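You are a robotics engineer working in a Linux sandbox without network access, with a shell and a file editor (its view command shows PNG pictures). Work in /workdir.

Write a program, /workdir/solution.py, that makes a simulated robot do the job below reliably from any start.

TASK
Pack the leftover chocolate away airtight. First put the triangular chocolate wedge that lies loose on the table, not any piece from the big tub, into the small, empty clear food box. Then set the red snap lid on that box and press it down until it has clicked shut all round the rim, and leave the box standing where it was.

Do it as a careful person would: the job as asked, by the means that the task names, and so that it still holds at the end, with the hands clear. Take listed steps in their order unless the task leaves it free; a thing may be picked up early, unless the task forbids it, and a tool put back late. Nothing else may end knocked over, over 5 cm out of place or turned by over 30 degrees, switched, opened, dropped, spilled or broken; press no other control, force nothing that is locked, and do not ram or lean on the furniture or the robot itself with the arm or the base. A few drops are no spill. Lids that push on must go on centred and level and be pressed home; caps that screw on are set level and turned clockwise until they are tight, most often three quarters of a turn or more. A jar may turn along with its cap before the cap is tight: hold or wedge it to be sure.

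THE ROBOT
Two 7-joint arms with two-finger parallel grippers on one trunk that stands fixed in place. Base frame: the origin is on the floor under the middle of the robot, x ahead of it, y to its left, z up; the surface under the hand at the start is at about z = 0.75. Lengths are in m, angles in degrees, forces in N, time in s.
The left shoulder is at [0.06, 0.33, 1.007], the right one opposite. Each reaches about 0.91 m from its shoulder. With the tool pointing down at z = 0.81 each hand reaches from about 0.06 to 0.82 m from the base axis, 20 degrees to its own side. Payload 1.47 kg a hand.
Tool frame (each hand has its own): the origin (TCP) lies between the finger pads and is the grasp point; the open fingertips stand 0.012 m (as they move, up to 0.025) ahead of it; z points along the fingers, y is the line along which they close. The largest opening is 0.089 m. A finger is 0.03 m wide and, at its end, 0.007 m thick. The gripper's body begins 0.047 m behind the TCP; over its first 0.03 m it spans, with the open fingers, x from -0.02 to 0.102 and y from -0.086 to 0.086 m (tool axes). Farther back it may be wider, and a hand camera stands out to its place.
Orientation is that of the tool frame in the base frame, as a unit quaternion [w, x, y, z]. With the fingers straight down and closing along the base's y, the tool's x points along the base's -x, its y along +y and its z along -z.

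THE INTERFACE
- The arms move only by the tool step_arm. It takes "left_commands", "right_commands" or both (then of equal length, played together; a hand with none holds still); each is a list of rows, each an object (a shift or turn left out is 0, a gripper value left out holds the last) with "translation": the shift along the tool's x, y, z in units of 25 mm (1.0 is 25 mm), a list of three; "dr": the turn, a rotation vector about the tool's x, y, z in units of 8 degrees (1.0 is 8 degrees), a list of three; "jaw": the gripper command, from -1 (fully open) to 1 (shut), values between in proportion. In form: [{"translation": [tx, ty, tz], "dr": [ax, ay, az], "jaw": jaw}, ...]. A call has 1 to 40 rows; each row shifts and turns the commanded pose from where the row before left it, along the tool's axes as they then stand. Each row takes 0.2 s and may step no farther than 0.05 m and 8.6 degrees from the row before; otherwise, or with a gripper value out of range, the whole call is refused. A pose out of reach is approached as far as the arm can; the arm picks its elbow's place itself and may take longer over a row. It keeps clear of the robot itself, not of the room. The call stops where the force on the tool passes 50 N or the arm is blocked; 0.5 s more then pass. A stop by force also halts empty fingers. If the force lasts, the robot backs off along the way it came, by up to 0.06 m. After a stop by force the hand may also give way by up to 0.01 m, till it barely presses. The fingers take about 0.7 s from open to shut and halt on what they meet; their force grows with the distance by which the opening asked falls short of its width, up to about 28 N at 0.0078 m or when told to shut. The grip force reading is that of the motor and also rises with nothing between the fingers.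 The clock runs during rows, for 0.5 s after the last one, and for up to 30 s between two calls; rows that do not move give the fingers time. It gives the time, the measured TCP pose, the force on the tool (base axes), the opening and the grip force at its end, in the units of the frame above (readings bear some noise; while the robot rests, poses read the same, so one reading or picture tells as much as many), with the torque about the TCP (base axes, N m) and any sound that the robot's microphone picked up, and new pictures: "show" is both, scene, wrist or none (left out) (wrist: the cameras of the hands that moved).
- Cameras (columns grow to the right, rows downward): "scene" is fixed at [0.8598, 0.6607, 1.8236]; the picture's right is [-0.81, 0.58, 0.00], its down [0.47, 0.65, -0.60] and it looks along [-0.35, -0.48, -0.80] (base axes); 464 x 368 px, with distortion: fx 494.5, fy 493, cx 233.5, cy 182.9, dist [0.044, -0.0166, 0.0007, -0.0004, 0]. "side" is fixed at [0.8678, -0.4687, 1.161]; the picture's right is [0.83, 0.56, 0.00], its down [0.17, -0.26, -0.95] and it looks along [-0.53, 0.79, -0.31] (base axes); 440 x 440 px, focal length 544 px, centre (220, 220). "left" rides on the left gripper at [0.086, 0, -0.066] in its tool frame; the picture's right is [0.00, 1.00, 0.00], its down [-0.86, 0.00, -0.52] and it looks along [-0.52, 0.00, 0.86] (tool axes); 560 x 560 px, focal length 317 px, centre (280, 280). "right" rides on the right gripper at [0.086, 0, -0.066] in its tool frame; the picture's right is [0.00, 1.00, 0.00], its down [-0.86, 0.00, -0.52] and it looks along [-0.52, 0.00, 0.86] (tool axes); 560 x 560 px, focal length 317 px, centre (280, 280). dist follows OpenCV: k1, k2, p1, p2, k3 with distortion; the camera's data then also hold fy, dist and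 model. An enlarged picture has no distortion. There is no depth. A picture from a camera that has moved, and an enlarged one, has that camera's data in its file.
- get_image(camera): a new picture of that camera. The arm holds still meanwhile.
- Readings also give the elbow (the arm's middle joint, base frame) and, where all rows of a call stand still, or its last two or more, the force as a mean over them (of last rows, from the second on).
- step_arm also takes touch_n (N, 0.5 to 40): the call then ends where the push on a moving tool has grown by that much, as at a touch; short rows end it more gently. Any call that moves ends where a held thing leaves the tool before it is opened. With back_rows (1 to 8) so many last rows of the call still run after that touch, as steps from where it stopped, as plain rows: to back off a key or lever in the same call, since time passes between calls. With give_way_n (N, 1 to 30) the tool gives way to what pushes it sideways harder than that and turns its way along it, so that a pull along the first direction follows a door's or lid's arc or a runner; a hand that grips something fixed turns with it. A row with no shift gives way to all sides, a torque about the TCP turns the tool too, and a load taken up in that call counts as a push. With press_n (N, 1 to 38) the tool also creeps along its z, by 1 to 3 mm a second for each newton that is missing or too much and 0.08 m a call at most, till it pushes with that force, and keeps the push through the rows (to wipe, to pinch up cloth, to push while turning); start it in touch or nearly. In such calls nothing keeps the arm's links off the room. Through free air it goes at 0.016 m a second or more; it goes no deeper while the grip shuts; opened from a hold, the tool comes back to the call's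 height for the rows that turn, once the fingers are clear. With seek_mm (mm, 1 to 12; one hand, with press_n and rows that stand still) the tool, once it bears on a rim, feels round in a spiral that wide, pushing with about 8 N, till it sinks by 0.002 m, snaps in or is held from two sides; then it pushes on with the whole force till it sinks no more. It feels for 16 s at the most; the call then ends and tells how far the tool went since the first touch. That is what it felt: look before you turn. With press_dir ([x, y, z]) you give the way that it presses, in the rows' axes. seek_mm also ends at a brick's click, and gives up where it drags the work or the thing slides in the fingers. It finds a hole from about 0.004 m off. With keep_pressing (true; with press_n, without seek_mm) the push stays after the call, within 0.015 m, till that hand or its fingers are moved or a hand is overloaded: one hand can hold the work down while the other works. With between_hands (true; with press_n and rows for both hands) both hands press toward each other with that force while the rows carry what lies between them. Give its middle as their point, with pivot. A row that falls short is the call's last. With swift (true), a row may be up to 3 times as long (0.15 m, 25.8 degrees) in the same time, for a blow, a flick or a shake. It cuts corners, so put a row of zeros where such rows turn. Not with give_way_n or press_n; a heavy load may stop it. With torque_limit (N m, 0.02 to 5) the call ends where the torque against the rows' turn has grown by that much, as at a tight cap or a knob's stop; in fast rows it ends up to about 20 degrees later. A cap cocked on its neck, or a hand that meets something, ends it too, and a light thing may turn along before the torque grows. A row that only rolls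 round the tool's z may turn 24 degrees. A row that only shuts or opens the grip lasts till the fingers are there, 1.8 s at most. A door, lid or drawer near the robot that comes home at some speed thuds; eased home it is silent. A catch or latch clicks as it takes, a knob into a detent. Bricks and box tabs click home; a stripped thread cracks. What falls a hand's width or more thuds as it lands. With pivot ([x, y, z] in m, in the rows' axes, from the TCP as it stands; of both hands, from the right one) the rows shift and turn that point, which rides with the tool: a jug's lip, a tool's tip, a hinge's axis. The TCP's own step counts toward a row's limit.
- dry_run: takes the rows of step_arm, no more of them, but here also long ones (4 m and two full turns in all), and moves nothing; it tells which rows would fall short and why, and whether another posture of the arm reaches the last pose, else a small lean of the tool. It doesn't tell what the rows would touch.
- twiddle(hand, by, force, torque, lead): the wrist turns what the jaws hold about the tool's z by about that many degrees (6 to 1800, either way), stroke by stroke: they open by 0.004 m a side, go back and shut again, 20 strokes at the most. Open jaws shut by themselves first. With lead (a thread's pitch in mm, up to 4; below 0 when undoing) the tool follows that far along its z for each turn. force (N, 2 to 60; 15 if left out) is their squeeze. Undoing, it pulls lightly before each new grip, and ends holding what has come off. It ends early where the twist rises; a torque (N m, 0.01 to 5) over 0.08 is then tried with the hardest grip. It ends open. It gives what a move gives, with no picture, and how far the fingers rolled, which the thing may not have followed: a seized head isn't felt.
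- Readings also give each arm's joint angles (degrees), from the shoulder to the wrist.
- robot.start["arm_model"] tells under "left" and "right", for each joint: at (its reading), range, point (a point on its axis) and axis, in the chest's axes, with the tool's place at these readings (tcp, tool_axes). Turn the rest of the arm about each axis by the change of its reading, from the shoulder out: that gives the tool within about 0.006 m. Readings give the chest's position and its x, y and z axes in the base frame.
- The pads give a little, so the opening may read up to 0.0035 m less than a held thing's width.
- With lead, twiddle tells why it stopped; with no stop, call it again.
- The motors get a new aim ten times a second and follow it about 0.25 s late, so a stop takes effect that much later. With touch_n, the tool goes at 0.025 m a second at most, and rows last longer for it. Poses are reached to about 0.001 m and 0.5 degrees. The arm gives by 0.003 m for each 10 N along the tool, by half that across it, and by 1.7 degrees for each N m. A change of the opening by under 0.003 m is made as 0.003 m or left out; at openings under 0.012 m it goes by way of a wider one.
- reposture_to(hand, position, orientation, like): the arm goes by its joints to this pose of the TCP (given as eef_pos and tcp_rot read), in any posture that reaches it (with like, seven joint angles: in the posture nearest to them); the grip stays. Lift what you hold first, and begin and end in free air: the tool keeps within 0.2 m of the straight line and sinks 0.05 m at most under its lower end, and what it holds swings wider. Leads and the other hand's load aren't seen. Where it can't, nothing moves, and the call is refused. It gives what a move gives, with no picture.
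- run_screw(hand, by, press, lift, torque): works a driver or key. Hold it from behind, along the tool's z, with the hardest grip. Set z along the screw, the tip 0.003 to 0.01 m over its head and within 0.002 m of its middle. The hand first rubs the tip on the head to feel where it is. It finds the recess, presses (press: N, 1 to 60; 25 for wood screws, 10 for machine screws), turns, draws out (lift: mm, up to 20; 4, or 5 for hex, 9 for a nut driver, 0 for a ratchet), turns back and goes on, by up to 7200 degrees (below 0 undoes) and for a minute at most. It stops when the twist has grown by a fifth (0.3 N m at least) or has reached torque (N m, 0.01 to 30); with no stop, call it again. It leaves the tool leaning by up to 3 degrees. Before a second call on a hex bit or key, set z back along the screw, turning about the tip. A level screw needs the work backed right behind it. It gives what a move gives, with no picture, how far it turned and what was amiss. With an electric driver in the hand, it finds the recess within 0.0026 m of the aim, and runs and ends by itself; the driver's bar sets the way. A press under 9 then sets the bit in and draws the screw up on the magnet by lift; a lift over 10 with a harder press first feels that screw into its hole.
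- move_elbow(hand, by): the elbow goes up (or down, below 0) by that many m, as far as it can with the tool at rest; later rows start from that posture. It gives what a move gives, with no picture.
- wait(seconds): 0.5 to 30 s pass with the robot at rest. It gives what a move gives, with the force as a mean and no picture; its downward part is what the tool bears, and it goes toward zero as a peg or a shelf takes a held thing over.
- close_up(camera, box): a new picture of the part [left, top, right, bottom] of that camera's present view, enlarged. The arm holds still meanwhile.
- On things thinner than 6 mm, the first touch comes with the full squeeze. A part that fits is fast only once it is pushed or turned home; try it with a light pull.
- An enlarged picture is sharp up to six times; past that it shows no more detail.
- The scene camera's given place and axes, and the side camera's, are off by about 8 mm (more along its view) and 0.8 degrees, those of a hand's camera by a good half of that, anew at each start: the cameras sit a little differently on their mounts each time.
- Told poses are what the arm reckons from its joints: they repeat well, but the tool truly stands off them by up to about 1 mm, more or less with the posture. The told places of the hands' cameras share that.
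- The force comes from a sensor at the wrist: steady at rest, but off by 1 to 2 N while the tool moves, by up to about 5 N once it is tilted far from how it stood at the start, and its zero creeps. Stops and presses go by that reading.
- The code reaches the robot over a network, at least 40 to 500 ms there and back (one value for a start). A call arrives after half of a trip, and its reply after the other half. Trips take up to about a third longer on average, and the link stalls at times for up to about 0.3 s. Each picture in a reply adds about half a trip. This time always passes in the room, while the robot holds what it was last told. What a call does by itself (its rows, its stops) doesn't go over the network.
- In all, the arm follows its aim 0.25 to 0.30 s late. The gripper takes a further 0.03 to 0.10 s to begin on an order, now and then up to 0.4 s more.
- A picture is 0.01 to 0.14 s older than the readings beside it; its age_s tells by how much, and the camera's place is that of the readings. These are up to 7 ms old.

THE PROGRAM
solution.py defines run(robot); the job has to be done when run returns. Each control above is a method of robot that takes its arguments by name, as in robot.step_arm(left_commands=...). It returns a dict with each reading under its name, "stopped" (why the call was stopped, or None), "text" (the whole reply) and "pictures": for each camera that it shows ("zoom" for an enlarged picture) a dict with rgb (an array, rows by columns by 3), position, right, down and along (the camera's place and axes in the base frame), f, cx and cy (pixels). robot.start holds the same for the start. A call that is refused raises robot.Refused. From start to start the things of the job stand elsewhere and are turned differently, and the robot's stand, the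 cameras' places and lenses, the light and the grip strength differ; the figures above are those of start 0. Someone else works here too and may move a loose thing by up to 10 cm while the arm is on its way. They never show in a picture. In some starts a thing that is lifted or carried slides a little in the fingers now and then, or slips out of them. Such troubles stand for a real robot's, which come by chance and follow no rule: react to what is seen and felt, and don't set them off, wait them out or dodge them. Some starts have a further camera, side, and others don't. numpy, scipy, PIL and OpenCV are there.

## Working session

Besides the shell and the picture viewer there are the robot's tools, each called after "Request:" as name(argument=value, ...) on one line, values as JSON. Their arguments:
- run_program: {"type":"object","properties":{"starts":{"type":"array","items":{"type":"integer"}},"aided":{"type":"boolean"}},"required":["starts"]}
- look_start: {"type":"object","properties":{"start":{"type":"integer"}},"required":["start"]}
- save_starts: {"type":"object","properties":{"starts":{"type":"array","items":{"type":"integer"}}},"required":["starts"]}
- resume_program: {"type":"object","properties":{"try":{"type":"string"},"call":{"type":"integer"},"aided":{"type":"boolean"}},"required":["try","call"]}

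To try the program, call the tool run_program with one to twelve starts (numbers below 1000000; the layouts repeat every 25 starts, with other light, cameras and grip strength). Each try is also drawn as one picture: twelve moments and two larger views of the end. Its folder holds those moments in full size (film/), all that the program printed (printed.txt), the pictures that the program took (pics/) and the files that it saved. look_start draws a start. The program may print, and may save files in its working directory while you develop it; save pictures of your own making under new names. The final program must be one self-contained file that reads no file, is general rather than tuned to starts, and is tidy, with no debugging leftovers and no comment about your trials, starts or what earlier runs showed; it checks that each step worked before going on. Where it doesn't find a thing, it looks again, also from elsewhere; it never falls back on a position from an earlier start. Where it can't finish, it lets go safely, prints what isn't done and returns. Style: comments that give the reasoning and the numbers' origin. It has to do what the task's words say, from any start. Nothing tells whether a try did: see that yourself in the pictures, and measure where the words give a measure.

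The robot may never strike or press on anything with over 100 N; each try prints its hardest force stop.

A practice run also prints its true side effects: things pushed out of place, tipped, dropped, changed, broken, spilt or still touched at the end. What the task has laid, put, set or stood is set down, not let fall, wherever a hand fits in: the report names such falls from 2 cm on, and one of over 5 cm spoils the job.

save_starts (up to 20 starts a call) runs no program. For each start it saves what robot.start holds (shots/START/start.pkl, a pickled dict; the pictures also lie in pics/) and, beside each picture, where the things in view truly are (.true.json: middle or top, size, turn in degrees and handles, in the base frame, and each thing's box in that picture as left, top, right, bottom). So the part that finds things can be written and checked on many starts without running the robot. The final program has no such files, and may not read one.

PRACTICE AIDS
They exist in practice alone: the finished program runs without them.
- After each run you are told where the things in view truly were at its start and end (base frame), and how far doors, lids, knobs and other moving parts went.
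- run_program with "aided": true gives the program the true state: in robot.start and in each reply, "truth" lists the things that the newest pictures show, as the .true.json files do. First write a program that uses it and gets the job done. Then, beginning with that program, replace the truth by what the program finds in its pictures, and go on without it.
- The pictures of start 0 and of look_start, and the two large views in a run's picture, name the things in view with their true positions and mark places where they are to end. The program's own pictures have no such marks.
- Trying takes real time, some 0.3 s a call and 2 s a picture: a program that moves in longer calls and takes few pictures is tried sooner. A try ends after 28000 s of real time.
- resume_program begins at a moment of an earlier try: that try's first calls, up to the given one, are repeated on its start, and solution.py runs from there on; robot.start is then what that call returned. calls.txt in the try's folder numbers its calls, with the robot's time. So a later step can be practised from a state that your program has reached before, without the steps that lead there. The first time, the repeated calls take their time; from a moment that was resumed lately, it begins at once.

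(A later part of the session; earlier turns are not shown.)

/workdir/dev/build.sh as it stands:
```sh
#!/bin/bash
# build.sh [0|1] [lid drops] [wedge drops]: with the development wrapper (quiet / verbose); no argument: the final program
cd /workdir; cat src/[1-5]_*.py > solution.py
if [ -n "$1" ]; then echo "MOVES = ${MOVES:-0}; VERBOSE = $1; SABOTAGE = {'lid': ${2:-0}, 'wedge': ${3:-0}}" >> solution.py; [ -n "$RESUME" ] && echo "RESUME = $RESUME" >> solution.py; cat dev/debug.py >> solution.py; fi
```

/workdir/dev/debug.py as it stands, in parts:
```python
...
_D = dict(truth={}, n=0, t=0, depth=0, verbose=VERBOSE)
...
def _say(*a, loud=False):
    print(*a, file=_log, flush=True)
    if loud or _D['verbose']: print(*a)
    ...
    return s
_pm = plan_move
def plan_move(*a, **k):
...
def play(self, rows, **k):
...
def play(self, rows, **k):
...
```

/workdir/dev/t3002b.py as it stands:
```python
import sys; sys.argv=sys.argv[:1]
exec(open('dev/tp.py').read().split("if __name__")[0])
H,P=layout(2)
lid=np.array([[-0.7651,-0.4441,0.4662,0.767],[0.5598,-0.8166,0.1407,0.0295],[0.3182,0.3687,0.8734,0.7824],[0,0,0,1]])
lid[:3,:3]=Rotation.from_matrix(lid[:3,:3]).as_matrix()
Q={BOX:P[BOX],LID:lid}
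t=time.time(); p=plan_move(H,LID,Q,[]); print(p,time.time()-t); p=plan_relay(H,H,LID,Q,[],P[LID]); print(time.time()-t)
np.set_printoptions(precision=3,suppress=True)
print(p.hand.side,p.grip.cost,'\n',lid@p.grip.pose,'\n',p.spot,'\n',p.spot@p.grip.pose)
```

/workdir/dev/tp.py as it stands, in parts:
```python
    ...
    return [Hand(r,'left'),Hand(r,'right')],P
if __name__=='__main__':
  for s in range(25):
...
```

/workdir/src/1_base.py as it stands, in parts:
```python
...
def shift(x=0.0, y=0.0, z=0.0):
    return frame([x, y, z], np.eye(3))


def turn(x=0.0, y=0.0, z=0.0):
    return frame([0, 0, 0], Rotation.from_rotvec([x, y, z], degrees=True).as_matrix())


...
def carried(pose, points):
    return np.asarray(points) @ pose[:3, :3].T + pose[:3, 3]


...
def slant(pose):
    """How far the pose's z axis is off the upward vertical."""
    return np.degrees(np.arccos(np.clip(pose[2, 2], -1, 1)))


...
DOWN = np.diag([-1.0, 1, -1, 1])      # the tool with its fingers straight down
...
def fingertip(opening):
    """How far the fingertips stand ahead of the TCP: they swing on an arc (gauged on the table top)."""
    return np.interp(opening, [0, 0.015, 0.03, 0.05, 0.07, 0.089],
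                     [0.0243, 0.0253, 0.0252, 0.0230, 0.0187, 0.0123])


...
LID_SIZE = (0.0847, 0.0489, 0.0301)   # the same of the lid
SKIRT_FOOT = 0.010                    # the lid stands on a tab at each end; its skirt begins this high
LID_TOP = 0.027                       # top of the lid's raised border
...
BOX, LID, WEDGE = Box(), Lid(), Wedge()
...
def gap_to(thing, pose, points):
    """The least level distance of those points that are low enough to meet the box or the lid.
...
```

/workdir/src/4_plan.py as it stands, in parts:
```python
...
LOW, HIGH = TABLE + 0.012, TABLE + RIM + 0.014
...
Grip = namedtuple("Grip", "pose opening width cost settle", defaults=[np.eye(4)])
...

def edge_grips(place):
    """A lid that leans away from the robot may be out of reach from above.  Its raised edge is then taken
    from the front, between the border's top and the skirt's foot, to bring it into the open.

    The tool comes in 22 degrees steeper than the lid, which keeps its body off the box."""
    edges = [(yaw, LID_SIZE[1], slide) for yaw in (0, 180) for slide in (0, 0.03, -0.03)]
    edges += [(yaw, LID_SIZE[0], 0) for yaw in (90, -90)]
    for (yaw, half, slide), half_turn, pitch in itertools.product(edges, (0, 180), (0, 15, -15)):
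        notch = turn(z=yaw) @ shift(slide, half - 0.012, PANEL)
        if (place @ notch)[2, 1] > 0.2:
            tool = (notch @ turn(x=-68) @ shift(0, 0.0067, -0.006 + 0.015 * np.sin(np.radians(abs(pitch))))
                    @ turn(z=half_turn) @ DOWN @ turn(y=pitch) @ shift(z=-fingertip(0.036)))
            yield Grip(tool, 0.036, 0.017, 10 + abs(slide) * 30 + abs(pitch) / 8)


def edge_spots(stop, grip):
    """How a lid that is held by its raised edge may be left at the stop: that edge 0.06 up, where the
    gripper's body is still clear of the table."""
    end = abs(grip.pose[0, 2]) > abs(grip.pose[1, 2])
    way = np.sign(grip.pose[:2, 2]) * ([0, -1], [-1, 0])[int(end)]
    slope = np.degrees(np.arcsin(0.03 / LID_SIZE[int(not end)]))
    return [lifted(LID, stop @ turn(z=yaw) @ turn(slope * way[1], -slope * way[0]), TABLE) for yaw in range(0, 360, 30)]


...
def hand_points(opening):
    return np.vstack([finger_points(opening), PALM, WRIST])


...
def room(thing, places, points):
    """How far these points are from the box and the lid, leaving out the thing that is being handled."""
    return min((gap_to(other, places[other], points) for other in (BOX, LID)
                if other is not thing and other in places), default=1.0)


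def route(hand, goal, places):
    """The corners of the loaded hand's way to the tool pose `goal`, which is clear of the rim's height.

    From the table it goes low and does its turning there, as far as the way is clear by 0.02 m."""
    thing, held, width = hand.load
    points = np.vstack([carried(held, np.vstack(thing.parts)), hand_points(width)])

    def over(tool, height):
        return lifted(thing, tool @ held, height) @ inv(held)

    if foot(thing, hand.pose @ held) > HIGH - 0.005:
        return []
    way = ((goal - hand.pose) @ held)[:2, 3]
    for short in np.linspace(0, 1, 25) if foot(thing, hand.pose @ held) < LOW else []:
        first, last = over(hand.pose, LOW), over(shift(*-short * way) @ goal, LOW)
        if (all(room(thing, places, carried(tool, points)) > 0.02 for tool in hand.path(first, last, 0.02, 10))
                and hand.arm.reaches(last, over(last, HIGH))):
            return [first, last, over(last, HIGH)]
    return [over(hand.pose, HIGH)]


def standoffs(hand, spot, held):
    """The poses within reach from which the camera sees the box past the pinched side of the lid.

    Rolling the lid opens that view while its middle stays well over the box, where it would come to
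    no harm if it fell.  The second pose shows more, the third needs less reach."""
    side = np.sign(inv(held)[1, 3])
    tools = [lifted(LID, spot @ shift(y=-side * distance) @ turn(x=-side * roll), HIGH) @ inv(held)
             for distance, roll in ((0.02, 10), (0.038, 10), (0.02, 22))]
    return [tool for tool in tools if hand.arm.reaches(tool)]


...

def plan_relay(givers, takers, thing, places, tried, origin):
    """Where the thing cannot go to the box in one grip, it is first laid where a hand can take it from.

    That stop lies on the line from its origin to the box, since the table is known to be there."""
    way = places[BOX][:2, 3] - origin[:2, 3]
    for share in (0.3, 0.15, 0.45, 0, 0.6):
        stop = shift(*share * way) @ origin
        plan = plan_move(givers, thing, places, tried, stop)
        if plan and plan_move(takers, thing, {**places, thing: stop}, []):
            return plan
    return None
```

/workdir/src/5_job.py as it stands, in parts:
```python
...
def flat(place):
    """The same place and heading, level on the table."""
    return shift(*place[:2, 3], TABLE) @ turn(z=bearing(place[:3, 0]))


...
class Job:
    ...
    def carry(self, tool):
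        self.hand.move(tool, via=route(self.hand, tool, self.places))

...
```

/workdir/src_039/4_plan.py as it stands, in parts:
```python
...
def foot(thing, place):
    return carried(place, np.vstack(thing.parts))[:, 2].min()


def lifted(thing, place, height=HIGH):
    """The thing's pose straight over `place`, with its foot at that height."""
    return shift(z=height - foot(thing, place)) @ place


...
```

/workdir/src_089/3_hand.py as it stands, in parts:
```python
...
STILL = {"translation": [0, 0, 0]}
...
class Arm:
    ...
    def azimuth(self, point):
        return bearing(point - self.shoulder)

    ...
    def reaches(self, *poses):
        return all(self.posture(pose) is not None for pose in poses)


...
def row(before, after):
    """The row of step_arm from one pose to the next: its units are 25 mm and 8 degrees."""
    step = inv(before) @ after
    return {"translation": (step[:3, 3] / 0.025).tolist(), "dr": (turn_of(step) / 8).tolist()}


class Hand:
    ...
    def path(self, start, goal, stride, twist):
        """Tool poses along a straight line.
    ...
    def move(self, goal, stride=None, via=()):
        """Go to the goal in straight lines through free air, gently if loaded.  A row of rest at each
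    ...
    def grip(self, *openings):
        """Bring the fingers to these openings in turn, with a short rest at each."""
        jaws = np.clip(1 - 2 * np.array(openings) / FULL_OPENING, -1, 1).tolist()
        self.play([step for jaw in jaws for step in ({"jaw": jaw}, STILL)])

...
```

```bash
cd /workdir && grep -v "^     mv\|plan right cost 0.0" runs/091_start3002/log.txt | head -42 | cut -c1-150; grep -A1 "confirm" runs/091_start3002/log.txt | grep "mv 10" | cut -c1-150; python - <<'EOF'
import cv2,numpy as np,glob
d='runs/091_start3002/'
ims=[cv2.resize(cv2.imread(d+f'o{n:02d}.jpg'),(400,400),interpolation=cv2.INTER_AREA) for n in (3,4,7,8,19,20)]
cv2.imwrite('view/a.png',np.vstack([np.hstack(ims[:3]),np.hstack(ims[3:])]))
EOF
```

```text
 v1 locate lid seen 1.00 sup 0.98 col 0.99 at [0.765  0.0297 0.7862] yaw 144.1 tilt 29.5 err [-1.3  0.3 -0.9] 0.1 truetilt 29
take t=174.3 right lid
 plan right cost 11.9 tool tilt 69 at [0.095 0.006 0.025] relay True
 v2 locate lid seen 0.95 sup 0.99 col 1.00 at [0.765  0.0296 0.7867] yaw 144.0 tilt 29.9 err [-1.3  0.4 -0.4] -0.0 truetilt 29
 plan right cost 11.9 tool tilt 69 at [0.095 0.006 0.025] relay True
  feel False t=190.6 z 0.8724 short -0.9 F [0.1, 0.0, 0.2] w 0.0359
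 v3 confirm lid seen 0.87 sup 0.89 col 1.00 at [0.7652 0.0292 0.7866] yaw 144.2 tilt 29.4 err [-1.2 -0.4 -0.5] 0.2 truetilt 29 
  feel False t=196.4 z 0.8440 short 1.8 F [-0.2, -0.1, 0.2] w 0.0359
 v4 confirm lid seen 0.69 sup 0.91 col 0.95 at [0.77   0.0294 0.7862] yaw 147.5 tilt 27.7 err [-1.8 -0.4 -0.6] 0.5 truetilt 28 
  SETBACK t=201.2 v4 the grip on the lid is wrong
 v5 locate lid seen 0.93 sup 1.00 col 1.00 at [0.772  0.0296 0.7873] yaw 147.7 tilt 28.3 err [-0.8  0.3 -0.5] -0.3 truetilt 28
take t=206.3 right lid
 plan right cost 11.9 tool tilt 69 at [0.095 0.006 0.025] relay True
 v6 locate lid seen 0.94 sup 1.00 col 1.00 at [0.7717 0.0294 0.7871] yaw 147.7 tilt 28.4 err [-1.1  0.3 -0.8] -0.3 truetilt 28
 plan right cost 11.9 tool tilt 69 at [0.095 0.006 0.025] relay True
  feel False t=221.2 z 0.8733 short 0.1 F [0.2, 0.0, 0.2] w 0.0363
 v7 confirm lid seen 0.88 sup 0.90 col 1.00 at [0.772  0.0289 0.7869] yaw 147.9 tilt 28.4 err [-0.7 -0.5 -1. ] -0.1 truetilt 28 
  feel False t=227.0 z 0.8429 short 0.4 F [0.1, 0.0, 0.2] w 0.0363
 v8 confirm lid seen 0.69 sup 0.51 col 0.98 at [0.7734 0.0326 0.7881] yaw 149.7 tilt 24.0 err [-8.4  0.3  3.8] -5.3 truetilt 25 
  SETBACK t=227.0 v8 the lid has moved
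 v9 locate lid seen 0.95 sup 1.00 col 1.00 at [0.7805 0.0315 0.7831] yaw 154.8 tilt 25.1 err [-1.2  0.1 -1.3] -0.2 truetilt 25
take t=232.6 right lid
 plan right cost 10.0 tool tilt 68 at [0.092 0.    0.024] relay True
 v10 locate lid seen 0.93 sup 1.00 col 1.00 at [0.7806 0.0314 0.7833] yaw 154.8 tilt 25.2 err [-1.1  0.2 -1.2] -0.2 truetilt 25
 plan right cost 10.0 tool tilt 68 at [0.092 0.    0.024] relay True
  feel False t=248.0 z 0.8618 short 0.0 F [0.3, 0.1, 0.3] w 0.0363
 v11 confirm lid seen 1.00 sup 0.81 col 0.84 at [0.7806 0.0314 0.7836] yaw 155.1 tilt 24.9 err [-1.1 -0.2 -0.8] 0.1 truetilt 25 
  feel False t=253.8 z 0.8367 short 1.4 F [0.2, 0.3, 0.2] w 0.0363
 v12 confirm lid seen 0.74 sup 0.86 col 0.78 at [0.7825 0.0302 0.7835] yaw 156.8 tilt 24.3 err [-1.3 -1.5 -0.8] 0.8 truetilt 24 
  SETBACK t=258.7 v12 the grip on the lid is wrong
 v13 locate lid seen 0.94 sup 0.99 col 1.00 at [0.7859 0.0297 0.7815] yaw 157.5 tilt 22.5 err [-1.4 -0.2 -1.6] -0.5 truetilt 23
take t=264.1 right lid
 plan right cost 11.9 tool tilt 69 at [0.095 0.006 0.025] relay True
 v14 locate lid seen 0.94 sup 0.99 col 1.00 at [0.786  0.0298 0.7816] yaw 157.5 tilt 22.3 err [-1.4 -0.2 -1.4] -0.5 truetilt 23
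 plan right cost 11.9 tool tilt 69 at [0.095 0.006 0.025] relay True
  feel False t=279.6 z 0.8652 short 0.2 F [0.3, 0.0, 0.2] w 0.0359
 v15 confirm lid seen 0.85 sup 0.92 col 1.00 at [0.7866 0.0289 0.782 ] yaw 157.9 tilt 23.6 err [-0.3 -1.1 -1.2] -0.1 truetilt 23 
  feel False t=285.5 z 0.8376 short 0.1 F [0.1, -0.1, 0.2] w 0.0359
 v16 confirm lid seen 0.70 sup 0.94 col 0.93 at [0.7913 0.0321 0.7816] yaw 162.8 tilt 22.2 err [-1.  -1.  -1.5] -0.2 truetilt 22 
  SETBACK t=285.5 v16 the lid has moved
 v17 locate lid seen 0.95 sup 0.99 col 1.00 at [0.792  0.0313 0.7811] yaw 163.0 tilt 21.8 err [-1.5  0.4 -0.9] 0.0 truetilt 22
take t=291.3 right lid
```

View /workdir/view/a.png

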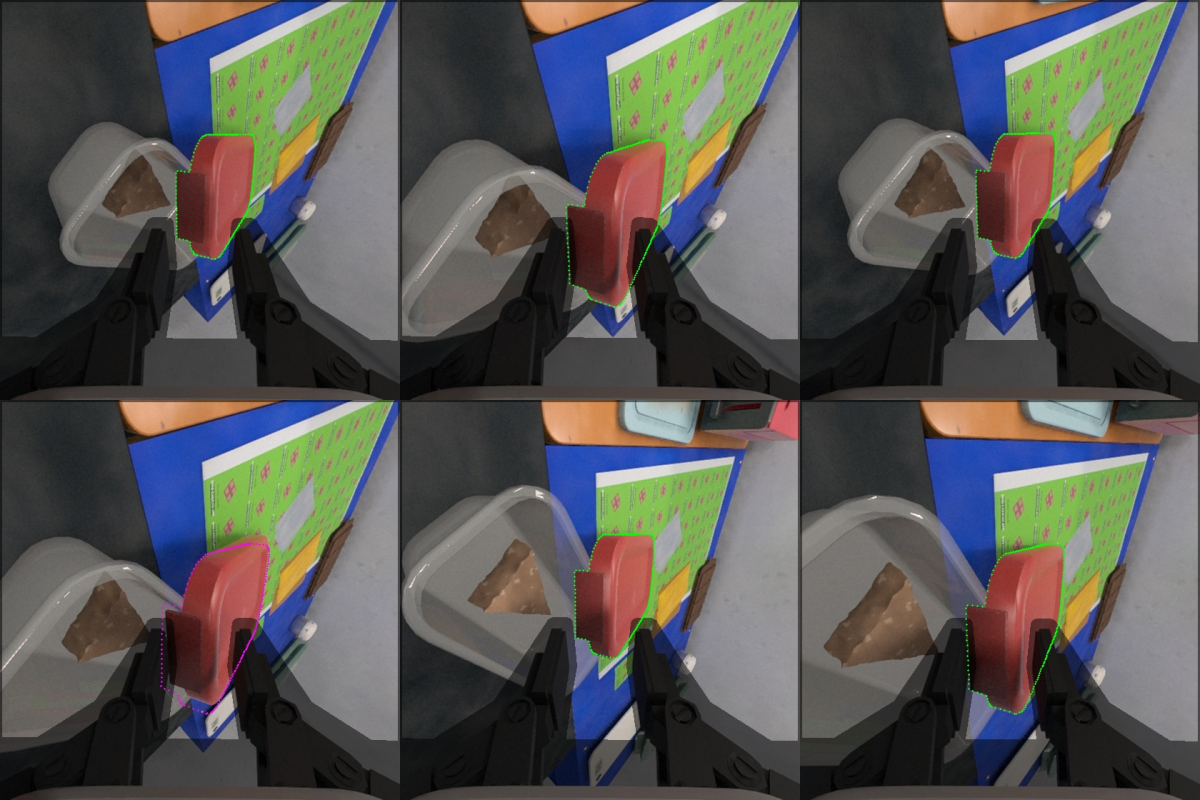

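```bash
cd /workdir && export OMP_NUM_THREADS=1 OPENBLAS_NUM_THREADS=1 && cat > /tmp/e.py <<'EOF'
s=open('src/4_plan.py').read()
a=s.index('def edge_grips(place):'); b=s.index('def edge_spots(stop, grip):')
s=s[:a]+'''def edge_grips(place):
    """A lid that leans away from the robot may be out of reach from above.  Its raised edge is then taken
    from the front, between the border's top and the foot of the skirt or tab, to bring it into the open.

    The tool comes in 22 degrees steeper than the lid, which keeps its body off the box."""
    edges = [(yaw, slide, LID_SIZE[1], SKIRT_FOOT) for yaw in (0, 180) for slide in (0, 0.03, -0.03)]
    edges += [(yaw, 0, LID_SIZE[0], 0) for yaw in (90, -90)]
    for (yaw, slide, half, low), half_turn, pitch in itertools.product(edges, (0, 180), (0, 15, -15)):
        middle, width = turn(z=yaw) @ shift(slide, half - 0.006, (low + LID_TOP) / 2), LID_TOP - low
        if (place @ middle)[2, 1] > 0.2:
            tool = (middle @ turn(x=-68) @ turn(z=half_turn) @ DOWN @ turn(y=pitch)
                    @ shift(z=0.01 - fingertip(width)))
            yield Grip(tool, width + 0.02, width, 10 + abs(slide) * 30 + abs(pitch) / 8)


'''+s[b:]
open('src/4_plan.py','w').write(s)
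EOF
python /tmp/e.py; python dev/t3002b.py;  RESUME="(2, (0.687, -0.2), {0: '090_start3002/v08', 1: '090_start3002/v18'}, (0.699, 0.049, 118))" dev/build.sh 0
```

```text
None 1.9643151760101318
4.1487531661987305
right 12.775 
 [[ 0.678 -0.599  0.427  0.727]
 [-0.723 -0.436  0.536  0.006]
 [-0.134 -0.672 -0.729  0.835]
 [ 0.     0.     0.     1.   ]] 
 [[-0.866 -0.395  0.307  0.691]
 [ 0.5   -0.684  0.531 -0.125]
 [ 0.     0.613  0.79   0.772]
 [ 0.     0.     0.     1.   ]] 
 [[ 0.772 -0.432  0.467  0.646]
 [-0.596 -0.749  0.291 -0.134]
 [ 0.224 -0.502 -0.835  0.825]
 [ 0.     0.     0.     1.   ]]
```

Request:
resume_program(try="085_start3002", call=73, aided=true)

```text
start 3002: the program ran to its end; ended at 474 s after 152 calls; force stops 0; side effects: none; picture: runs/092_start3002/film.png
truly, at the start (base frame, m): chocolate wedge middle [0.568, 0.103, 0.761], turned 140.0 degrees; food box middle [0.699, 0.049, 0.78], turned 118.0 degrees; lid middle [0.687, -0.2, 0.768], turned -90.0 degrees
truly, at the end (base frame, m): chocolate wedge middle [0.69, 0.058, 0.765], turned -168.0 degrees; food box middle [0.699, 0.052, 0.78], turned 118.0 degrees
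truly, parts that move: cartridge lever slides from 0 (shut) to 34 (open) mm: 34 at the start, 34 to 34 on the way, 34 at the end; gas knob turns from 0 (shut) to 170 (open) degrees: 0 at the start, 0 to 0 on the way, 0 at the end
   TRUTH t=200.6 lid [0.775, 0.033, 0.804] -35.0 -> [0.712, -0.058, 0.788] -20.0 tilt 40
   FELL rel [-0.101  0.039] z 0.788 yaw 42 tilt 40 box [0.699, 0.049] 118.0
  SETBACK t=231.8 v8 the right hand fell short
  SETBACK t=286.9 v13 the right hand fell short
  SETBACK t=337.9 v18 the grip on the lid is wrong
  SETBACK t=366.9 v22 the right hand fell short
  SETBACK t=415.8 v27 the grip on the lid is wrong
  SETBACK t=443.8 v31 the right hand fell short
Not done: the wedge is in the box, but the lid is not snapped shut on it.
end t=474.1 pictures 32 lid [0.733, -0.05, 0.788] 24.0
```

```bash
cd /workdir && grep -v "plan right cost 0.0" runs/092_start3002/log.txt | sed -n 1,62p | cut -c1-150 | sed 's/  */ /g'; python - <<'EOF'
import cv2,numpy as np,glob
d='runs/092_start3002/'
ims=[cv2.resize(cv2.imread(d+f'o{n:02d}.jpg'),(400,400),interpolation=cv2.INTER_AREA) for n in (3,4,5,7,8,18)]
cv2.imwrite('view/a.png',np.vstack([np.hstack(ims[:3]),np.hstack(ims[3:])]))
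EOF
```

```text
 mv 2 d [-13.5 -0.6 0.3] off [0. 0.1 0.2] [-0.24 -0.03 0.16] at [0.6531 0.0219 0.9628] w 0.0 Fz -0.1 t 174.3
 v1 locate lid seen 1.00 sup 0.97 col 0.99 at [0.765 0.0298 0.7862] yaw 144.1 tilt 29.4 err [-1.4 0.3 -0.9] 0.1 truetilt 29
take t=174.3 right lid
 plan right cost 11.9 tool tilt 69 at [0.092 0.004 0.019] relay True
 mv 4 d [ 76.6 -12.6 32.1] off [-0.4 0.4 -0.2] [0.09 0.26 0.39] at [0.7297 0.0093 0.9949] w 0.0 Fz -0.2 t 180.9
 v2 locate lid seen 0.95 sup 0.99 col 1.00 at [0.765 0.0296 0.7866] yaw 144.0 tilt 29.9 err [-1.3 0.4 -0.6] 0.0 truetilt 29
 plan right cost 11.9 tool tilt 69 at [0.092 0.004 0.019] relay True
 mv 2 d [ 0. -0.3 0.4] off [-0.4 0.1 0.2] [0.11 0.15 0.39] at [0.7297 0.009 0.9953] w 0.0468 Fz -0.1 t 185.4
 mv 13 d [ -55.1 86.8 -115.9] off [-0.2 -0.1 -0.1] [ 0.05 0.11 -0.08] at [0.6746 0.0958 0.8794] w 0.0468 Fz -0.2 t 188.9
 mv 4 d [ -0.8 0. -13.1] off [ 0.1 -0.2 0.2] [-0.05 0.13 -0.05] at [0.6738 0.0958 0.8663] w 0.0468 Fz 0.2 t 190.5
 feel False t=190.5 z 0.8663 short 0.2 F [0.1, -0.1, 0.2] w 0.0468
 v3 confirm lid seen 0.91 sup 0.89 col 0.99 at [0.7653 0.0289 0.7866] yaw 144.2 tilt 29.3 err [-1.1 -0.7 -0.4] 0.2 truetilt 29 
 mv 23 d [ 27.9 -17.9 -32.5] off [-0.1 -1.4 -1.2] [-0.16 -0.12 0. ] at [0.7017 0.0779 0.8338] w 0.0468 Fz 0.3 t 196.4
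 feel False t=196.4 z 0.8338 short -1.3 F [0.0, 0.0, 0.3] w 0.0468
 v4 confirm lid seen 0.77 sup 0.71 col 0.93 at [0.7651 0.0298 0.7872] yaw 144.1 tilt 29.2 err [-1.3 0.2 0.2] 0.1 truetilt 29 
 mv 10 d [0.2 1. 1. ] off [ 0.1 -0.4 -0.2] [-0.17 -0.27 0.02] at [0.7019 0.0789 0.8348] w 0.03 Fz 0.9 t 200.6
set_down t=200.6 right
 TRUTH t=200.6 lid [0.775, 0.033, 0.804] -35.0 -> [0.712, -0.058, 0.788] -20.0 tilt 40
 SETBACK t=203.5 v4 the lid slipped out of the fingers
 mv 12 d [ 27. -61.2 52.4] off [-0.7 -0.2 0.3] [ 0.28 -0.07 -0.02] at [ 0.6779 -0.0898 0.9608] w 0.0 Fz 0.1 t 206.8
 v5 locate lid seen 0.93 sup 0.98 col 1.00 at [ 0.7144 -0.047 0.7739] yaw 159.8 tilt 40.4 err [-1.8 -0.1 -0.2] -0.2 truetilt 40
 FELL rel [-0.101 0.039] z 0.788 yaw 42 tilt 40 box [0.699, 0.049] 118.0
take t=206.8 right lid
 plan right cost 0.5 tool tilt 0 at [-0.03 -0.042 0.049] relay False
 mv 2 d [-18.8 6.7 19.2] off [-0.5 0.3 0.2] [ 0.02 -0.15 -0.22] at [ 0.6591 -0.0831 0.98 ] w 0.0 Fz -0.1 t 209.1
 v6 locate lid seen 0.97 sup 1.00 col 1.00 at [ 0.7143 -0.047 0.7739] yaw 159.8 tilt 40.4 err [-1.8 -0.1 -0.2] -0.2 truetilt 40
 plan right cost 0.5 tool tilt 0 at [-0.03 -0.042 0.049] relay False
 mv 2 d [ 0.3 -0.4 -0.2] off [-0.2 -0.1 0. ] [-0. -0.04 -0.21] at [ 0.6594 -0.0835 0.9798] w 0.0279 Fz 0.0 t 211.5
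 mv 11 d [ 73.3 -0.4 -99.9] off [ 0.3 -0.1 -0. ] [ 0.03 0.03 -0.05] at [ 0.7327 -0.0839 0.8799] w 0.0279 Fz 0.1 t 214.6
 mv 2 d [-0.8 -0.2 -7.5] off [-0.1 0.1 0. ] [0.05 0.11 0.11] at [ 0.7319 -0.0841 0.8724] w 0.0279 Fz 0.0 t 215.8
 feel False t=215.8 z 0.8724 short 0.0 F [0.2, 0.1, 0.0] w 0.0279
 v7 confirm lid seen 0.87 sup 1.00 col 0.99 at [ 0.7149 -0.0474 0.7728] yaw 159.5 tilt 39.7 err [-1.2 -0.4 -1.2] -0.5 truetilt 40 
 mv 10 d [ 9.6 23.4 -29.4] off [-0.4 0.3 0.7] [ 0.16 -0.08 0.08] at [ 0.7415 -0.0607 0.843 ] w 0.0279 Fz -0.1 t 219.0
 feel False t=219.0 z 0.8430 short 0.7 F [0.2, 0.0, -0.1] w 0.0279
 mv 9 d [ 2.2 4.6 -6.7] off [-0.3 0.1 1.2] [ 0.27 -0.26 0.06] STOP at [ 0.7437 -0.0561 0.8363] w 0.0279 Fz 0.5 t 221.9
 mv 1 d [-0.1 -0.7 -0.9] off [-0. -1. -0.4] [-0.16 0.34 0.02] at [ 0.7436 -0.0568 0.8354] w 0.0279 Fz 0.5 t 222.9
 feel False t=222.9 z 0.8354 short -0.4 F [0.3, 0.1, 0.5] w 0.0279
 mv 2 d [-0.5 -0.2 1.3] off [-0.3 -0.6 0.2] [-0.16 0.34 0.02] at [ 0.7431 -0.057 0.8367] w 0.0279 Fz -0.1 t 224.1
 v8 confirm lid seen 0.75 sup 1.00 col 0.98 at [ 0.7148 -0.0464 0.7728] yaw 160.1 tilt 40.2 err [-1.2 -0.5 -1.2] 0.1 truetilt 40 
 mv 10 d [0.2 0.4 0.5] off [-0.1 -0.2 0.7] [-0.19 0.2 0.09] at [ 0.7433 -0.0566 0.8372] w 0.012 Fz 2.4 t 227.6
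 mv 38 d [-1.5 41.4 65.9] off [ 82.9 -77.2 33.1] [ 23.14 42.4 -107.35] at [ 0.7418 -0.0152 0.9031] w 0.012 Fz -0.3 t 230.8
 mv 27 d [-1. -0.1 -0.1] off [ 83.3 9.6 112.8] [-24.56 -44.76 114.04] at [ 0.7408 -0.0153 0.903 ] w 0.012 Fz -0.4 t 231.8
 SETBACK t=231.8 v8 the right hand fell short
set_down t=231.8 right
 mv 7 d [ 2. -41.2 9.3] off [121.9 -38.6 101.5] [-24.76 -44.23 114.29] at [ 0.7428 -0.0565 0.9123] w 0.012 Fz -0.3 t 234.0
 mv 21 d [ 1.1 0.3 -74.9] off [123.4 -93.7 87.8] [-24.72 -44.4 114.35] STOP at [ 0.7439 -0.0562 0.8374] w 0.012 Fz 0.6 t 239.0
 mv 2 d [-1. 0.1 0.1] off [0.1 0.4 7.8] [ 0.1 -0.06 0.11] STOP at [ 0.7429 -0.0561 0.8375] w 0.012 Fz 0.9 t 240.3
 mv 2 d [0.3 0. 0. ] off [0.4 0.4 7.8] [ 0.1 -0.06 0.11] STOP at [ 0.7432 -0.0561 0.8375] w 0.012 Fz 0.7 t 241.5
 feel True t=241.5 z 0.8375 short 7.8 F [0.4, -0.1, 0.7] w 0.012
let_go t=241.5 right
 mv 2 d [ 0. -0.1 1.9] off [ 0. -0.1 -0.1] [-0.11 0.02 -0.01] at [ 0.7432 -0.0562 0.8394] w 0.012 Fz -0.3 t 242.7
 mv 2 d [0.1 0. 0.1] off [ 0.1 -0.1 0. ] [0. 0. 0.] at [ 0.7433 -0.0562 0.8395] w 0.0239 Fz -0.1 t 244.1
 mv 25 d [-15.7 -40.9 53.8] off [-0.2 0.3 -0.6] [-0. -0. -0.] at [ 0.7276 -0.0971 0.8933] w 0.0239 Fz -0.2 t 249.9
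 mv 10 d [-189.4 -201.6 77.9] off [-0.8 0.2 -1. ] [ 0.01 0.04 -0.11] at [ 0.5382 -0.2987 0.9712] w 0.0239 Fz -0.1 t 252.7
 mv 16 d [311.1 417.1 -72.3] off [0.7 0.1 0.1] [ 0.05 -0.18 -0.05] at [ 0.6605 -0.083 0.9779] w 0.0239 Fz 0.1 t 258.6
 v9 locate lid seen 0.92 sup 1.00 col 1.00 at [ 0.7137 -0.0459 0.7741] yaw 160.4 tilt 40.5 err [-1.4 -0.1 -0. ] 0.4 truetilt 40
 mv 2 d [-2.8 0. 2.1] off [-0.1 -0.1 -0.1] [-0.01 -0.25 -0.15] at [ 0.6577 -0.083 0.98 ] w 0.0239 Fz 0.0 t 260.8
 v10 locate lid seen 0.92 sup 1.00 col 1.00 at [ 0.7139 -0.0455 0.7741] yaw 160.4 tilt 40.5 err [-1.1 0.3 0.1] 0.4 truetilt 40
take t=260.8 right lid
 plan right cost 0.5 tool tilt 0 at [-0.03 -0.042 0.049] relay False
 mv 2 d [1.3 0.6 0.1] off [ 0.3 -0.1 -0.3] [-0.07 -0.32 -0.28] at [ 0.659 -0.0824 0.9801] w 0.0239 Fz 0.1 t 263.3
 v11 locate lid seen 0.92 sup 0.99 col 1.00 at [ 0.7138 -0.0458 0.7741] yaw 160.4 tilt 40.5 err [-1.3 -0. -0. ] 0.4 truetilt 40
```

View /workdir/view/a.png

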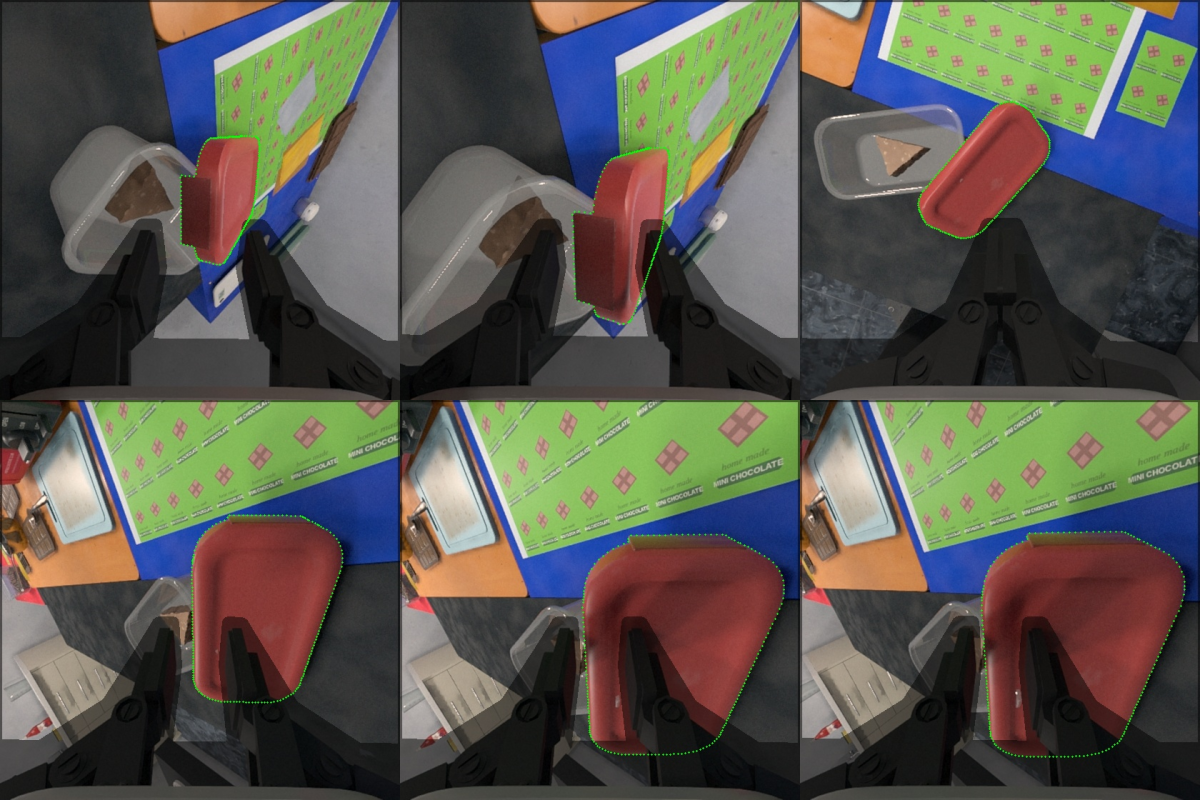

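```bash
cd /workdir && export OMP_NUM_THREADS=1 OPENBLAS_NUM_THREADS=1 && cat > /tmp/e.py <<'EOF'
s=open('src/4_plan.py').read()
a=s.index('def route(hand, goal, places):'); b=s.index('def standoffs(hand, spot, held):')
s=s[:a]+'''def route(hand, goal, places):
    """The corners of the loaded hand's way to the tool pose `goal`, which is clear of the rim's height.

    From the table it goes low and does its turning there, as far as the way is clear by 0.02 m.  Where
    turning about the load would swing the hand out of reach, that is done nearer to the shoulder."""
    thing, held, width = hand.load
    points, height = np.vstack([carried(held, np.vstack(thing.parts)), hand_points(width)]), foot(thing, hand.pose @ held)

    def over(tool, level):
        return lifted(thing, tool @ held, level) @ inv(held)

    way = ((goal - hand.pose) @ held)[:2, 3]
    for short in np.linspace(0, 1, 25) if height < LOW else []:
        low = hand.path(over(hand.pose, LOW), over(shift(*-short * way) @ goal, LOW), 0.02, 10)
        if (all(room(thing, places, carried(tool, points)) > 0.02 for tool in low)
                and hand.arm.reaches(*low[2:-1], low[-1], over(low[-1], HIGH))):
            return [low[0], low[-1], over(low[-1], HIGH)]
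    lift = [over(hand.pose, HIGH)] if height < HIGH - 0.005 else []
    start, inward = (lift or [hand.pose])[0], turn(z=hand.arm.azimuth(goal[:3, 3]) + 180)[:3, 0]
    for pull in (0, 0.05, 0.1, 0.15):
        detour = [shift(*pull * inward) @ tool for tool in (start, goal)]
        if hand.arm.reaches(*hand.path(*detour, 0.02, 10)[2:-2]):
            return lift + detour if pull else lift
    return lift


'''+s[b:]
open('src/4_plan.py','w').write(s)
open('dev/debug.py','a').write('''

if os.environ.get('X') or globals().get('FAR'):
    _aim = Job.aim
    def aim(self, spot):
        hand = self.hand
        if hand.load.thing is LID and not _D.get('far'):
            held = hand.load.pose; side = np.sign(inv(held)[1, 3])
            rng = np.random.default_rng(int(abs(hand.pose).sum() * 1e6))
            for _ in range(300):
                a = rng.uniform(-60, 60); u = (spot @ turn(z=a))[:3, 1] * -side
                for d in np.arange(0.04, 0.15, 0.002):
                    if gap_to(LID, flat(spot), np.zeros((1, 3))) and room(LID, {BOX: self.places[BOX]}, (self.places[BOX][:3, 3] + u * d)[None]) > 0.008: break
                tool = lifted(LID, shift(*u * d) @ spot @ turn(z=rng.uniform(-30, 30)) @ turn(x=side * rng.uniform(-25, 5)), HIGH - 0.008) @ inv(held)
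                if hand.arm.reaches(tool): break
            self.carry(shift(z=0.008) @ tool); hand.move(tool); _D['far'] = 1
            _say('  far drop', loud=True)
            hand.play([{'jaw': 0.3}, STILL, STILL, row(np.eye(4), shift(z=-0.03)), STILL, {'jaw': 1}, STILL, STILL])
        return _aim(self, spot)
    Job.aim = aim
    _lg = lid_grips
    if FAR > 1:
        def lid_grips(place):
            return [] if slant(place) > 17 and _D.get('far') else _lg(place)
''')
EOF
python /tmp/e.py; sed -i 's|if \[ -n "\$1" \]; then echo "MOVES = \${MOVES:-0};|if [ -n "$1" ]; then echo "FAR = ${FAR:-0}; MOVES = ${MOVES:-0};|' dev/build.sh; cat > /tmp/t.py <<'EOF'
import sys,glob,pickle,json,time
import numpy as np
def load(d):
    g={'__name__':'x'}; exec(open('dev/tp.py').read().split("if __name__")[0].replace("'src/","'"+d+"/"),g); return g
res=[]
for d in ('src_089','src'):
    g=load(d); out=[]; t0=time.time()
    for s in range(25):
        H,P=g['layout'](s)
        for th in (g['WEDGE'],g['LID']):
            p=g['plan_move'](H,th,P,[]) or g['plan_relay'](H,H,th,P,[],P[th])
            h=p.hand; h.pose=P[th]@p.grip.pose; held=np.linalg.inv(p.grip.pose); h.load=g['Load'](th,held,p.grip.width)
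            goal=g['standoffs'](h,p.spot,held)[0] if th is g['LID'] and not p.relay else g['lifted'](th,p.spot,g['HIGH'])@p.grip.pose
            out.append((s,th.name,p.relay,np.array(g['route'](h,goal,P)))); h.load=None
    res.append(out); print(d,time.time()-t0)
for a,b in zip(*res):
    if a[3].shape!=b[3].shape or np.abs(a[3]-b[3]).max()>1e-6: print(a[:3],a[3][:,:3,3].round(3).tolist(),b[3][:,:3,3].round(3).tolist())
print([ (a[0],a[1]) for a in res[1] if a[2]])
EOF
python /tmp/t.py; FAR=2 dev/build.sh 0
```

```text
src_089 7.563917636871338
src 7.82331919670105
[]
```

Request:
run_program(starts=[2022,2024,2034,2035], aided=true)

```text
start 2022: the program ran to its end; ended at 356 s after 186 calls; force stops 0; side effects: none; picture: runs/093_start2022/film.png
truly, at the start (base frame, m): chocolate wedge middle [0.6, 0.326, 0.761], turned 153.0 degrees; food box middle [0.623, 0.161, 0.78], turned 158.0 degrees; lid middle [0.65, -0.096, 0.768], turned -90.0 degrees
truly, at the end (base frame, m): chocolate wedge middle [0.616, 0.161, 0.765], turned -127.0 degrees; food box middle [0.627, 0.161, 0.78], turned 158.0 degrees
truly, parts that move: cartridge lever slides from 0 (shut) to 34 (open) mm: 34 at the start, 34 to 34 on the way, 34 at the end; gas knob turns from 0 (shut) to 170 (open) degrees: 0 at the start, 0 to 0 on the way, 0 at the end
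   TRUTH t=109.0 lid [0.651, -0.097, 0.768] -90.0 -> [0.658, 0.037, 0.768] -15.0 tilt 0
   FELL rel [-0.079  0.102] z 0.768 yaw 7 tilt 0 box [0.623, 0.161] 158.0
   FELL rel [-0.034  0.071] z 0.789 yaw 10 tilt 42 box [0.623, 0.161] 158.0
  SETBACK t=170.6 v22 the grip on the lid is wrong
  far drop
   FELL rel [0.016 0.072] z 0.789 yaw -8 tilt 43 box [0.624, 0.162] 158.0
Done: the wedge is in the box and the lid has clicked shut.
end t=356.2 pictures 44 lid [0.627, 0.161, 0.809] -22.0

start 2024: the program ran to its end; ended at 249 s after 130 calls; force stops 0; side effects: none; picture: runs/093_start2024/film.png
truly, at the start (base frame, m): chocolate wedge middle [0.713, 0.294, 0.761], turned -175.0 degrees; food box middle [0.586, 0.129, 0.78], turned -148.0 degrees; lid middle [0.65, -0.093, 0.768], turned -90.0 degrees
truly, at the end (base frame, m): chocolate wedge middle [0.594, 0.134, 0.765], turned 106.0 degrees; food box middle [0.589, 0.126, 0.78], turned -149.0 degrees
  far drop
   FELL rel [-0.027  0.036] z 0.813 yaw 24 tilt 12 box [0.586, 0.129] -148.0
  SETBACK t=161.3 v21 the grip on the lid is wrong
Done: the wedge is in the box and the lid has clicked shut.
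end t=249.0 pictures 32 lid [0.589, 0.126, 0.809] -149.0

start 2034: the program ran to its end; ended at 321 s after 144 calls; force stops 0; side effects: none; picture: runs/093_start2034/film.png
truly, at the start (base frame, m): chocolate wedge middle [0.541, 0.34, 0.761], turned -146.0 degrees; food box middle [0.609, 0.161, 0.78], turned -89.0 degrees; lid middle [0.65, -0.159, 0.768], turned -90.0 degrees
truly, at the end (base frame, m): chocolate wedge middle [0.608, 0.169, 0.765], turned 166.0 degrees; food box middle [0.612, 0.16, 0.78], turned -89.0 degrees
truly, parts that move: cartridge lever slides from 0 (shut) to 34 (open) mm: 34 at the start, 34 to 34 on the way, 34 at the end; gas knob turns from 0 (shut) to 170 (open) degrees: 0 at the start, 0 to 0 on the way, 0 at the end
  far drop
  SETBACK t=141.7 v17 the lid has shifted too far in the fingers
  SETBACK t=168.6 v20 the lid is not where it was seen
Done: the wedge is in the box and the lid has clicked shut.
end t=320.4 pictures 35 lid [0.612, 0.16, 0.809] -89.0

start 2035: the program ran to its end; ended at 173 s after 71 calls; force stops 0; side effects: none; picture: runs/093_start2035/film.png
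truly, at the start (base frame, m): chocolate wedge middle [0.628, 0.391, 0.761], turned 103.0 degrees; food box middle [0.639, 0.188, 0.78], turned -109.0 degrees; lid middle [0.6, -0.011, 0.768], turned -90.0 degrees
truly, at the end (base frame, m): chocolate wedge middle [0.639, 0.198, 0.765], turned 145.0 degrees; food box middle [0.639, 0.188, 0.78], turned -109.0 degrees
truly, parts that move: gas knob turns from 0 (shut) to 170 (open) degrees: 0 at the start, 0 to 0 on the way, 0 at the end; cartridge lever slides from 0 (shut) to 34 (open) mm: 34 at the start, 34 to 34 on the way, 34 at the end
  far drop
   FELL rel [-0.054  0.073] z 0.788 yaw 27 tilt 40 box [0.639, 0.188] -109.0
  SETBACK t=125.0 v14 no hand can bring the lid to the box
  SETBACK t=144.0 v16 the lid is out of the left hand's reach
  SETBACK t=146.4 v17 no hand can bring the lid to the box
  SETBACK t=149.9 v18 no hand can bring the lid to the box
  SETBACK t=167.6 v21 no hand can bring the lid to the box
Not done: the wedge is in the box, but the lid is not snapped shut on it.
end t=173.1 pictures 21 lid [0.726, 0.215, 0.788] -82.0
```

```bash
cd /workdir && f(){ sed -n '/far drop/,$p' runs/093_start$1/log.txt | grep -v "cost 0.0 tool" | grep -v "^     mv" | sed -n "$2" | cut -c1-140 | sed 's/  */ /g; s/ at \[[^]]*\] yaw/ yaw/'; echo; }; f 2022 2,24p; f 2034 2,30p; f 2035 2,16p;  grep "mv 10 d" runs/093_start2022/log.txt | grep -o "w 0.0[0-3][0-9]* .*" | tr '\n' ';'
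```

```text
 SETBACK t=206.1 v26 the lid slipped out of the fingers
 v27 locate lid seen 0.82 sup 1.00 col 1.00 yaw 150.6 tilt 43.2 err [-1.3 1.4 0.3] 0.6 truetilt 43
 v28 locate lid seen 0.87 sup 1.00 col 1.00 yaw 150.6 tilt 43.4 err [-1.5 0.9 1.9] 0.6 truetilt 43
 FELL rel [0.016 0.072] z 0.789 yaw -8 tilt 43 box [0.624, 0.162] 158.0
take t=211.1 left lid
 plan left cost 10.0 tool tilt 68 at [-0. -0.057 0.024] relay True
 v29 locate lid seen 0.86 sup 1.00 col 1.00 yaw 150.6 tilt 43.4 err [-1.5 1.5 0.8] 0.6 truetilt 43
 plan left cost 10.0 tool tilt 68 at [-0. -0.057 0.024] relay True
 feel False t=220.5 z 0.8748 short 0.6 F [0.0, -0.3, -0.7] w 0.0369
 v30 confirm lid seen 0.96 sup 0.98 col 0.97 yaw 150.8 tilt 42.7 err [-0.4 0.9 0.6] 0.8 truetilt 43 
 feel False t=226.2 z 0.8322 short -0.5 F [0.1, -0.3, -0.7] w 0.0369
 v31 confirm lid seen 0.85 sup 0.93 col 0.96 yaw 150.8 tilt 42.8 err [-0.7 1.1 0.6] 0.8 truetilt 43 
set_down t=229.2 left
 feel True t=238.2 z 0.8343 short 16.7 F [0.1, -0.4, 0.0] w 0.0186
let_go t=238.2 left
 TRUTH t=240.7 lid [0.642, -0.02, 0.79] -29.0 -> [0.647, -0.009, 0.768] -29.0 tilt 0
 v32 locate lid seen 0.92 sup 1.00 col 1.00 yaw 151.3 tilt 0.4 err [-1.5 1.1 1.3] 0.3 truetilt 0
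take t=248.6 left lid
 v33 locate lid seen 0.91 sup 1.00 col 1.00 yaw 151.2 tilt 0.1 err [-1.3 1.5 1. ] 0.2 truetilt 0
 feel False t=257.8 z 0.8444 short 0.3 F [0.0, 0.0, -0.2] w 0.0277
 v34 confirm lid seen 0.89 sup 0.94 col 1.00 yaw 151.1 tilt 0.2 err [-1.4 0.9 0.1] 0.1 truetilt 0 
 feel False t=260.8 z 0.8049 short -0.5 F [0.1, -0.1, -0.1] w 0.0277
 feel True t=265.1 z 0.7972 short 4.8 F [0.0, -0.1, 0.7] w 0.0277

 v17 look_past lid seen 0.71 sup 0.17 col 0.01 yaw 92.6 tilt 9.8 err [-54.5 11.4 55.9] 8.6 truetilt 42 
 v17 look_past lid seen 0.65 sup 0.22 col 0.06 yaw 88.3 tilt 9.6 err [-52.7 6. 55.1] 4.3 truetilt 42 
 v17 look_past lid seen 0.75 sup 0.31 col 0.06 yaw 86.3 tilt 4.2 err [-51. 3.8 47.9] 2.3 truetilt 42 
 v17 look_past lid seen 0.62 sup 0.13 col 0.05 yaw 92.1 tilt 19.1 err [-54.5 7.4 58.8] 8.1 truetilt 42 
 v17 look_past lid seen 0.64 sup 0.11 col 0.06 yaw 86.1 tilt 11.6 err [-52.4 4.2 56.6] 2.1 truetilt 42 
 v17 look_past lid seen 0.71 sup 0.12 col 0.04 yaw 91.9 tilt 12.6 err [-52.5 9.3 51. ] 7.9 truetilt 42 
 v17 look_past lid seen 0.86 sup 0.28 col 0.28 yaw 92.6 tilt 17.2 err [-52.4 2.2 36.7] 8.6 truetilt 42 
 v17 look_past lid seen 0.53 sup 0.14 col 0.05 yaw 91.1 tilt 26.7 err [-56.4 6.9 67.9] 7.1 truetilt 42 
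 v17 look_past lid seen 0.74 sup 0.13 col 0.10 yaw 81.7 tilt 26.7 err [-50.9 10.3 51.8] -2.3 truetilt 42 
 v17 look_past lid seen 0.72 sup 0.12 col 0.06 yaw 90.7 tilt 17.2 err [-50.9 2.3 46.8] 6.7 truetilt 42 
 v17 look_past lid seen 0.83 sup 0.31 col 0.30 yaw 87.7 tilt 18.4 err [-51.5 3.9 37.1] 3.7 truetilt 42 
 v17 look_past lid seen 0.49 sup 0.06 col 0.07 yaw 90.0 tilt 34.8 err [-58. 6.1 70.7] 6.0 truetilt 42 
 v17 look_past lid seen 0.73 sup 0.13 col 0.11 yaw 82.3 tilt 29.1 err [-51.5 11.8 52.2] -1.7 truetilt 42 
 v17 look_past lid seen 0.70 sup 0.12 col 0.05 yaw 95.1 tilt 19.5 err [-53.6 8.8 49.6] 11.1 truetilt 42 
 SETBACK t=141.7 v17 the lid has shifted too far in the fingers
set_down t=141.7 right
 feel False t=151.7 z 0.7907 short -0.8 F [0.1, -0.2, 0.5] w 0.0312
let_go t=151.7 right
 v18 locate lid NONE
 v19 locate lid NONE
 v20 locate lid NONE
 SETBACK t=168.6 v20 the lid is not where it was seen
 v21 locate lid seen 1.00 sup 0.99 col 0.99 yaw 83.7 tilt 42.1 err [-0.4 -0.3 0. ] -0.3 truetilt 42
take t=171.8 right lid
 plan left cost 10.0 tool tilt 68 at [0. 0.057 0.024] relay True
 v22 locate lid seen 1.00 sup 1.00 col 1.00 yaw 83.3 tilt 42.4 err [0.9 1.5 0.6] -0.7 truetilt 42
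 plan left cost 10.9 tool tilt 68 at [-0.03 0.057 0.024] relay True
 feel False t=188.5 z 0.8729 short 0.1 F [0.3, 0.6, 0.2] w 0.0372
 v23 confirm lid seen 0.90 sup 0.97 col 0.97 yaw 83.4 tilt 41.8 err [0.6 1.6 0.1] -0.6 truetilt 42 

 SETBACK t=121.3 v13 the lid slipped out of the fingers
 v14 locate lid seen 1.00 sup 0.99 col 1.00 yaw 97.8 tilt 40.0 err [-0.4 1.4 -0.4] -0.2 truetilt 40
 FELL rel [-0.054 0.073] z 0.788 yaw 27 tilt 40 box [0.639, 0.188] -109.0
take t=125.0 left lid
 SETBACK t=125.0 v14 no hand can bring the lid to the box
 v15 locate lid seen 1.00 sup 0.97 col 0.97 yaw 98.1 tilt 40.1 err [-5.7 0.5 1.2] 0.1 truetilt 40
take t=134.2 right lid
 plan left cost 10.9 tool tilt 68 at [0.03 0.057 0.024] relay True
 v16 locate lid seen 1.00 sup 1.00 col 1.00 yaw 97.8 tilt 40.5 err [-0.3 1.8 -0.4] -0.2 truetilt 40
 SETBACK t=144.0 v16 the lid is out of the left hand's reach
 v17 locate lid seen 1.00 sup 0.99 col 1.00 yaw 97.8 tilt 40.4 err [-0.2 2. -0.5] -0.2 truetilt 40
take t=146.4 left lid
 SETBACK t=146.4 v17 no hand can bring the lid to the box
 v18 locate lid seen 1.00 sup 0.98 col 0.98 yaw 97.8 tilt 40.1 err [0.3 1.8 1.3] -0.2 truetilt 40
take t=149.9 left lid

w 0.0285 Fz -0.2 t 99.8;w 0.0122 Fz -0.3 t 109.0;w 0.0281 Fz 0.0 t 129.8;w 0.0122 Fz -0.1 t 138.4;w 0.0281 Fz 0.5 t 160.7;w 0.0281 Fz 0.5 t 163.4;w 0.0281 Fz -0.6 t 175.0;w 0.0281 Fz 0.3 t 182.2;w 0.0281 Fz 0.3 t 186.4;w 0.0122 Fz 3.0 t 197.9;w 0.0201 Fz -0.7 t 229.2;w 0.0277 Fz -0.1 t 260.8;w 0.0122 Fz 0.2 t 269.6;
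```

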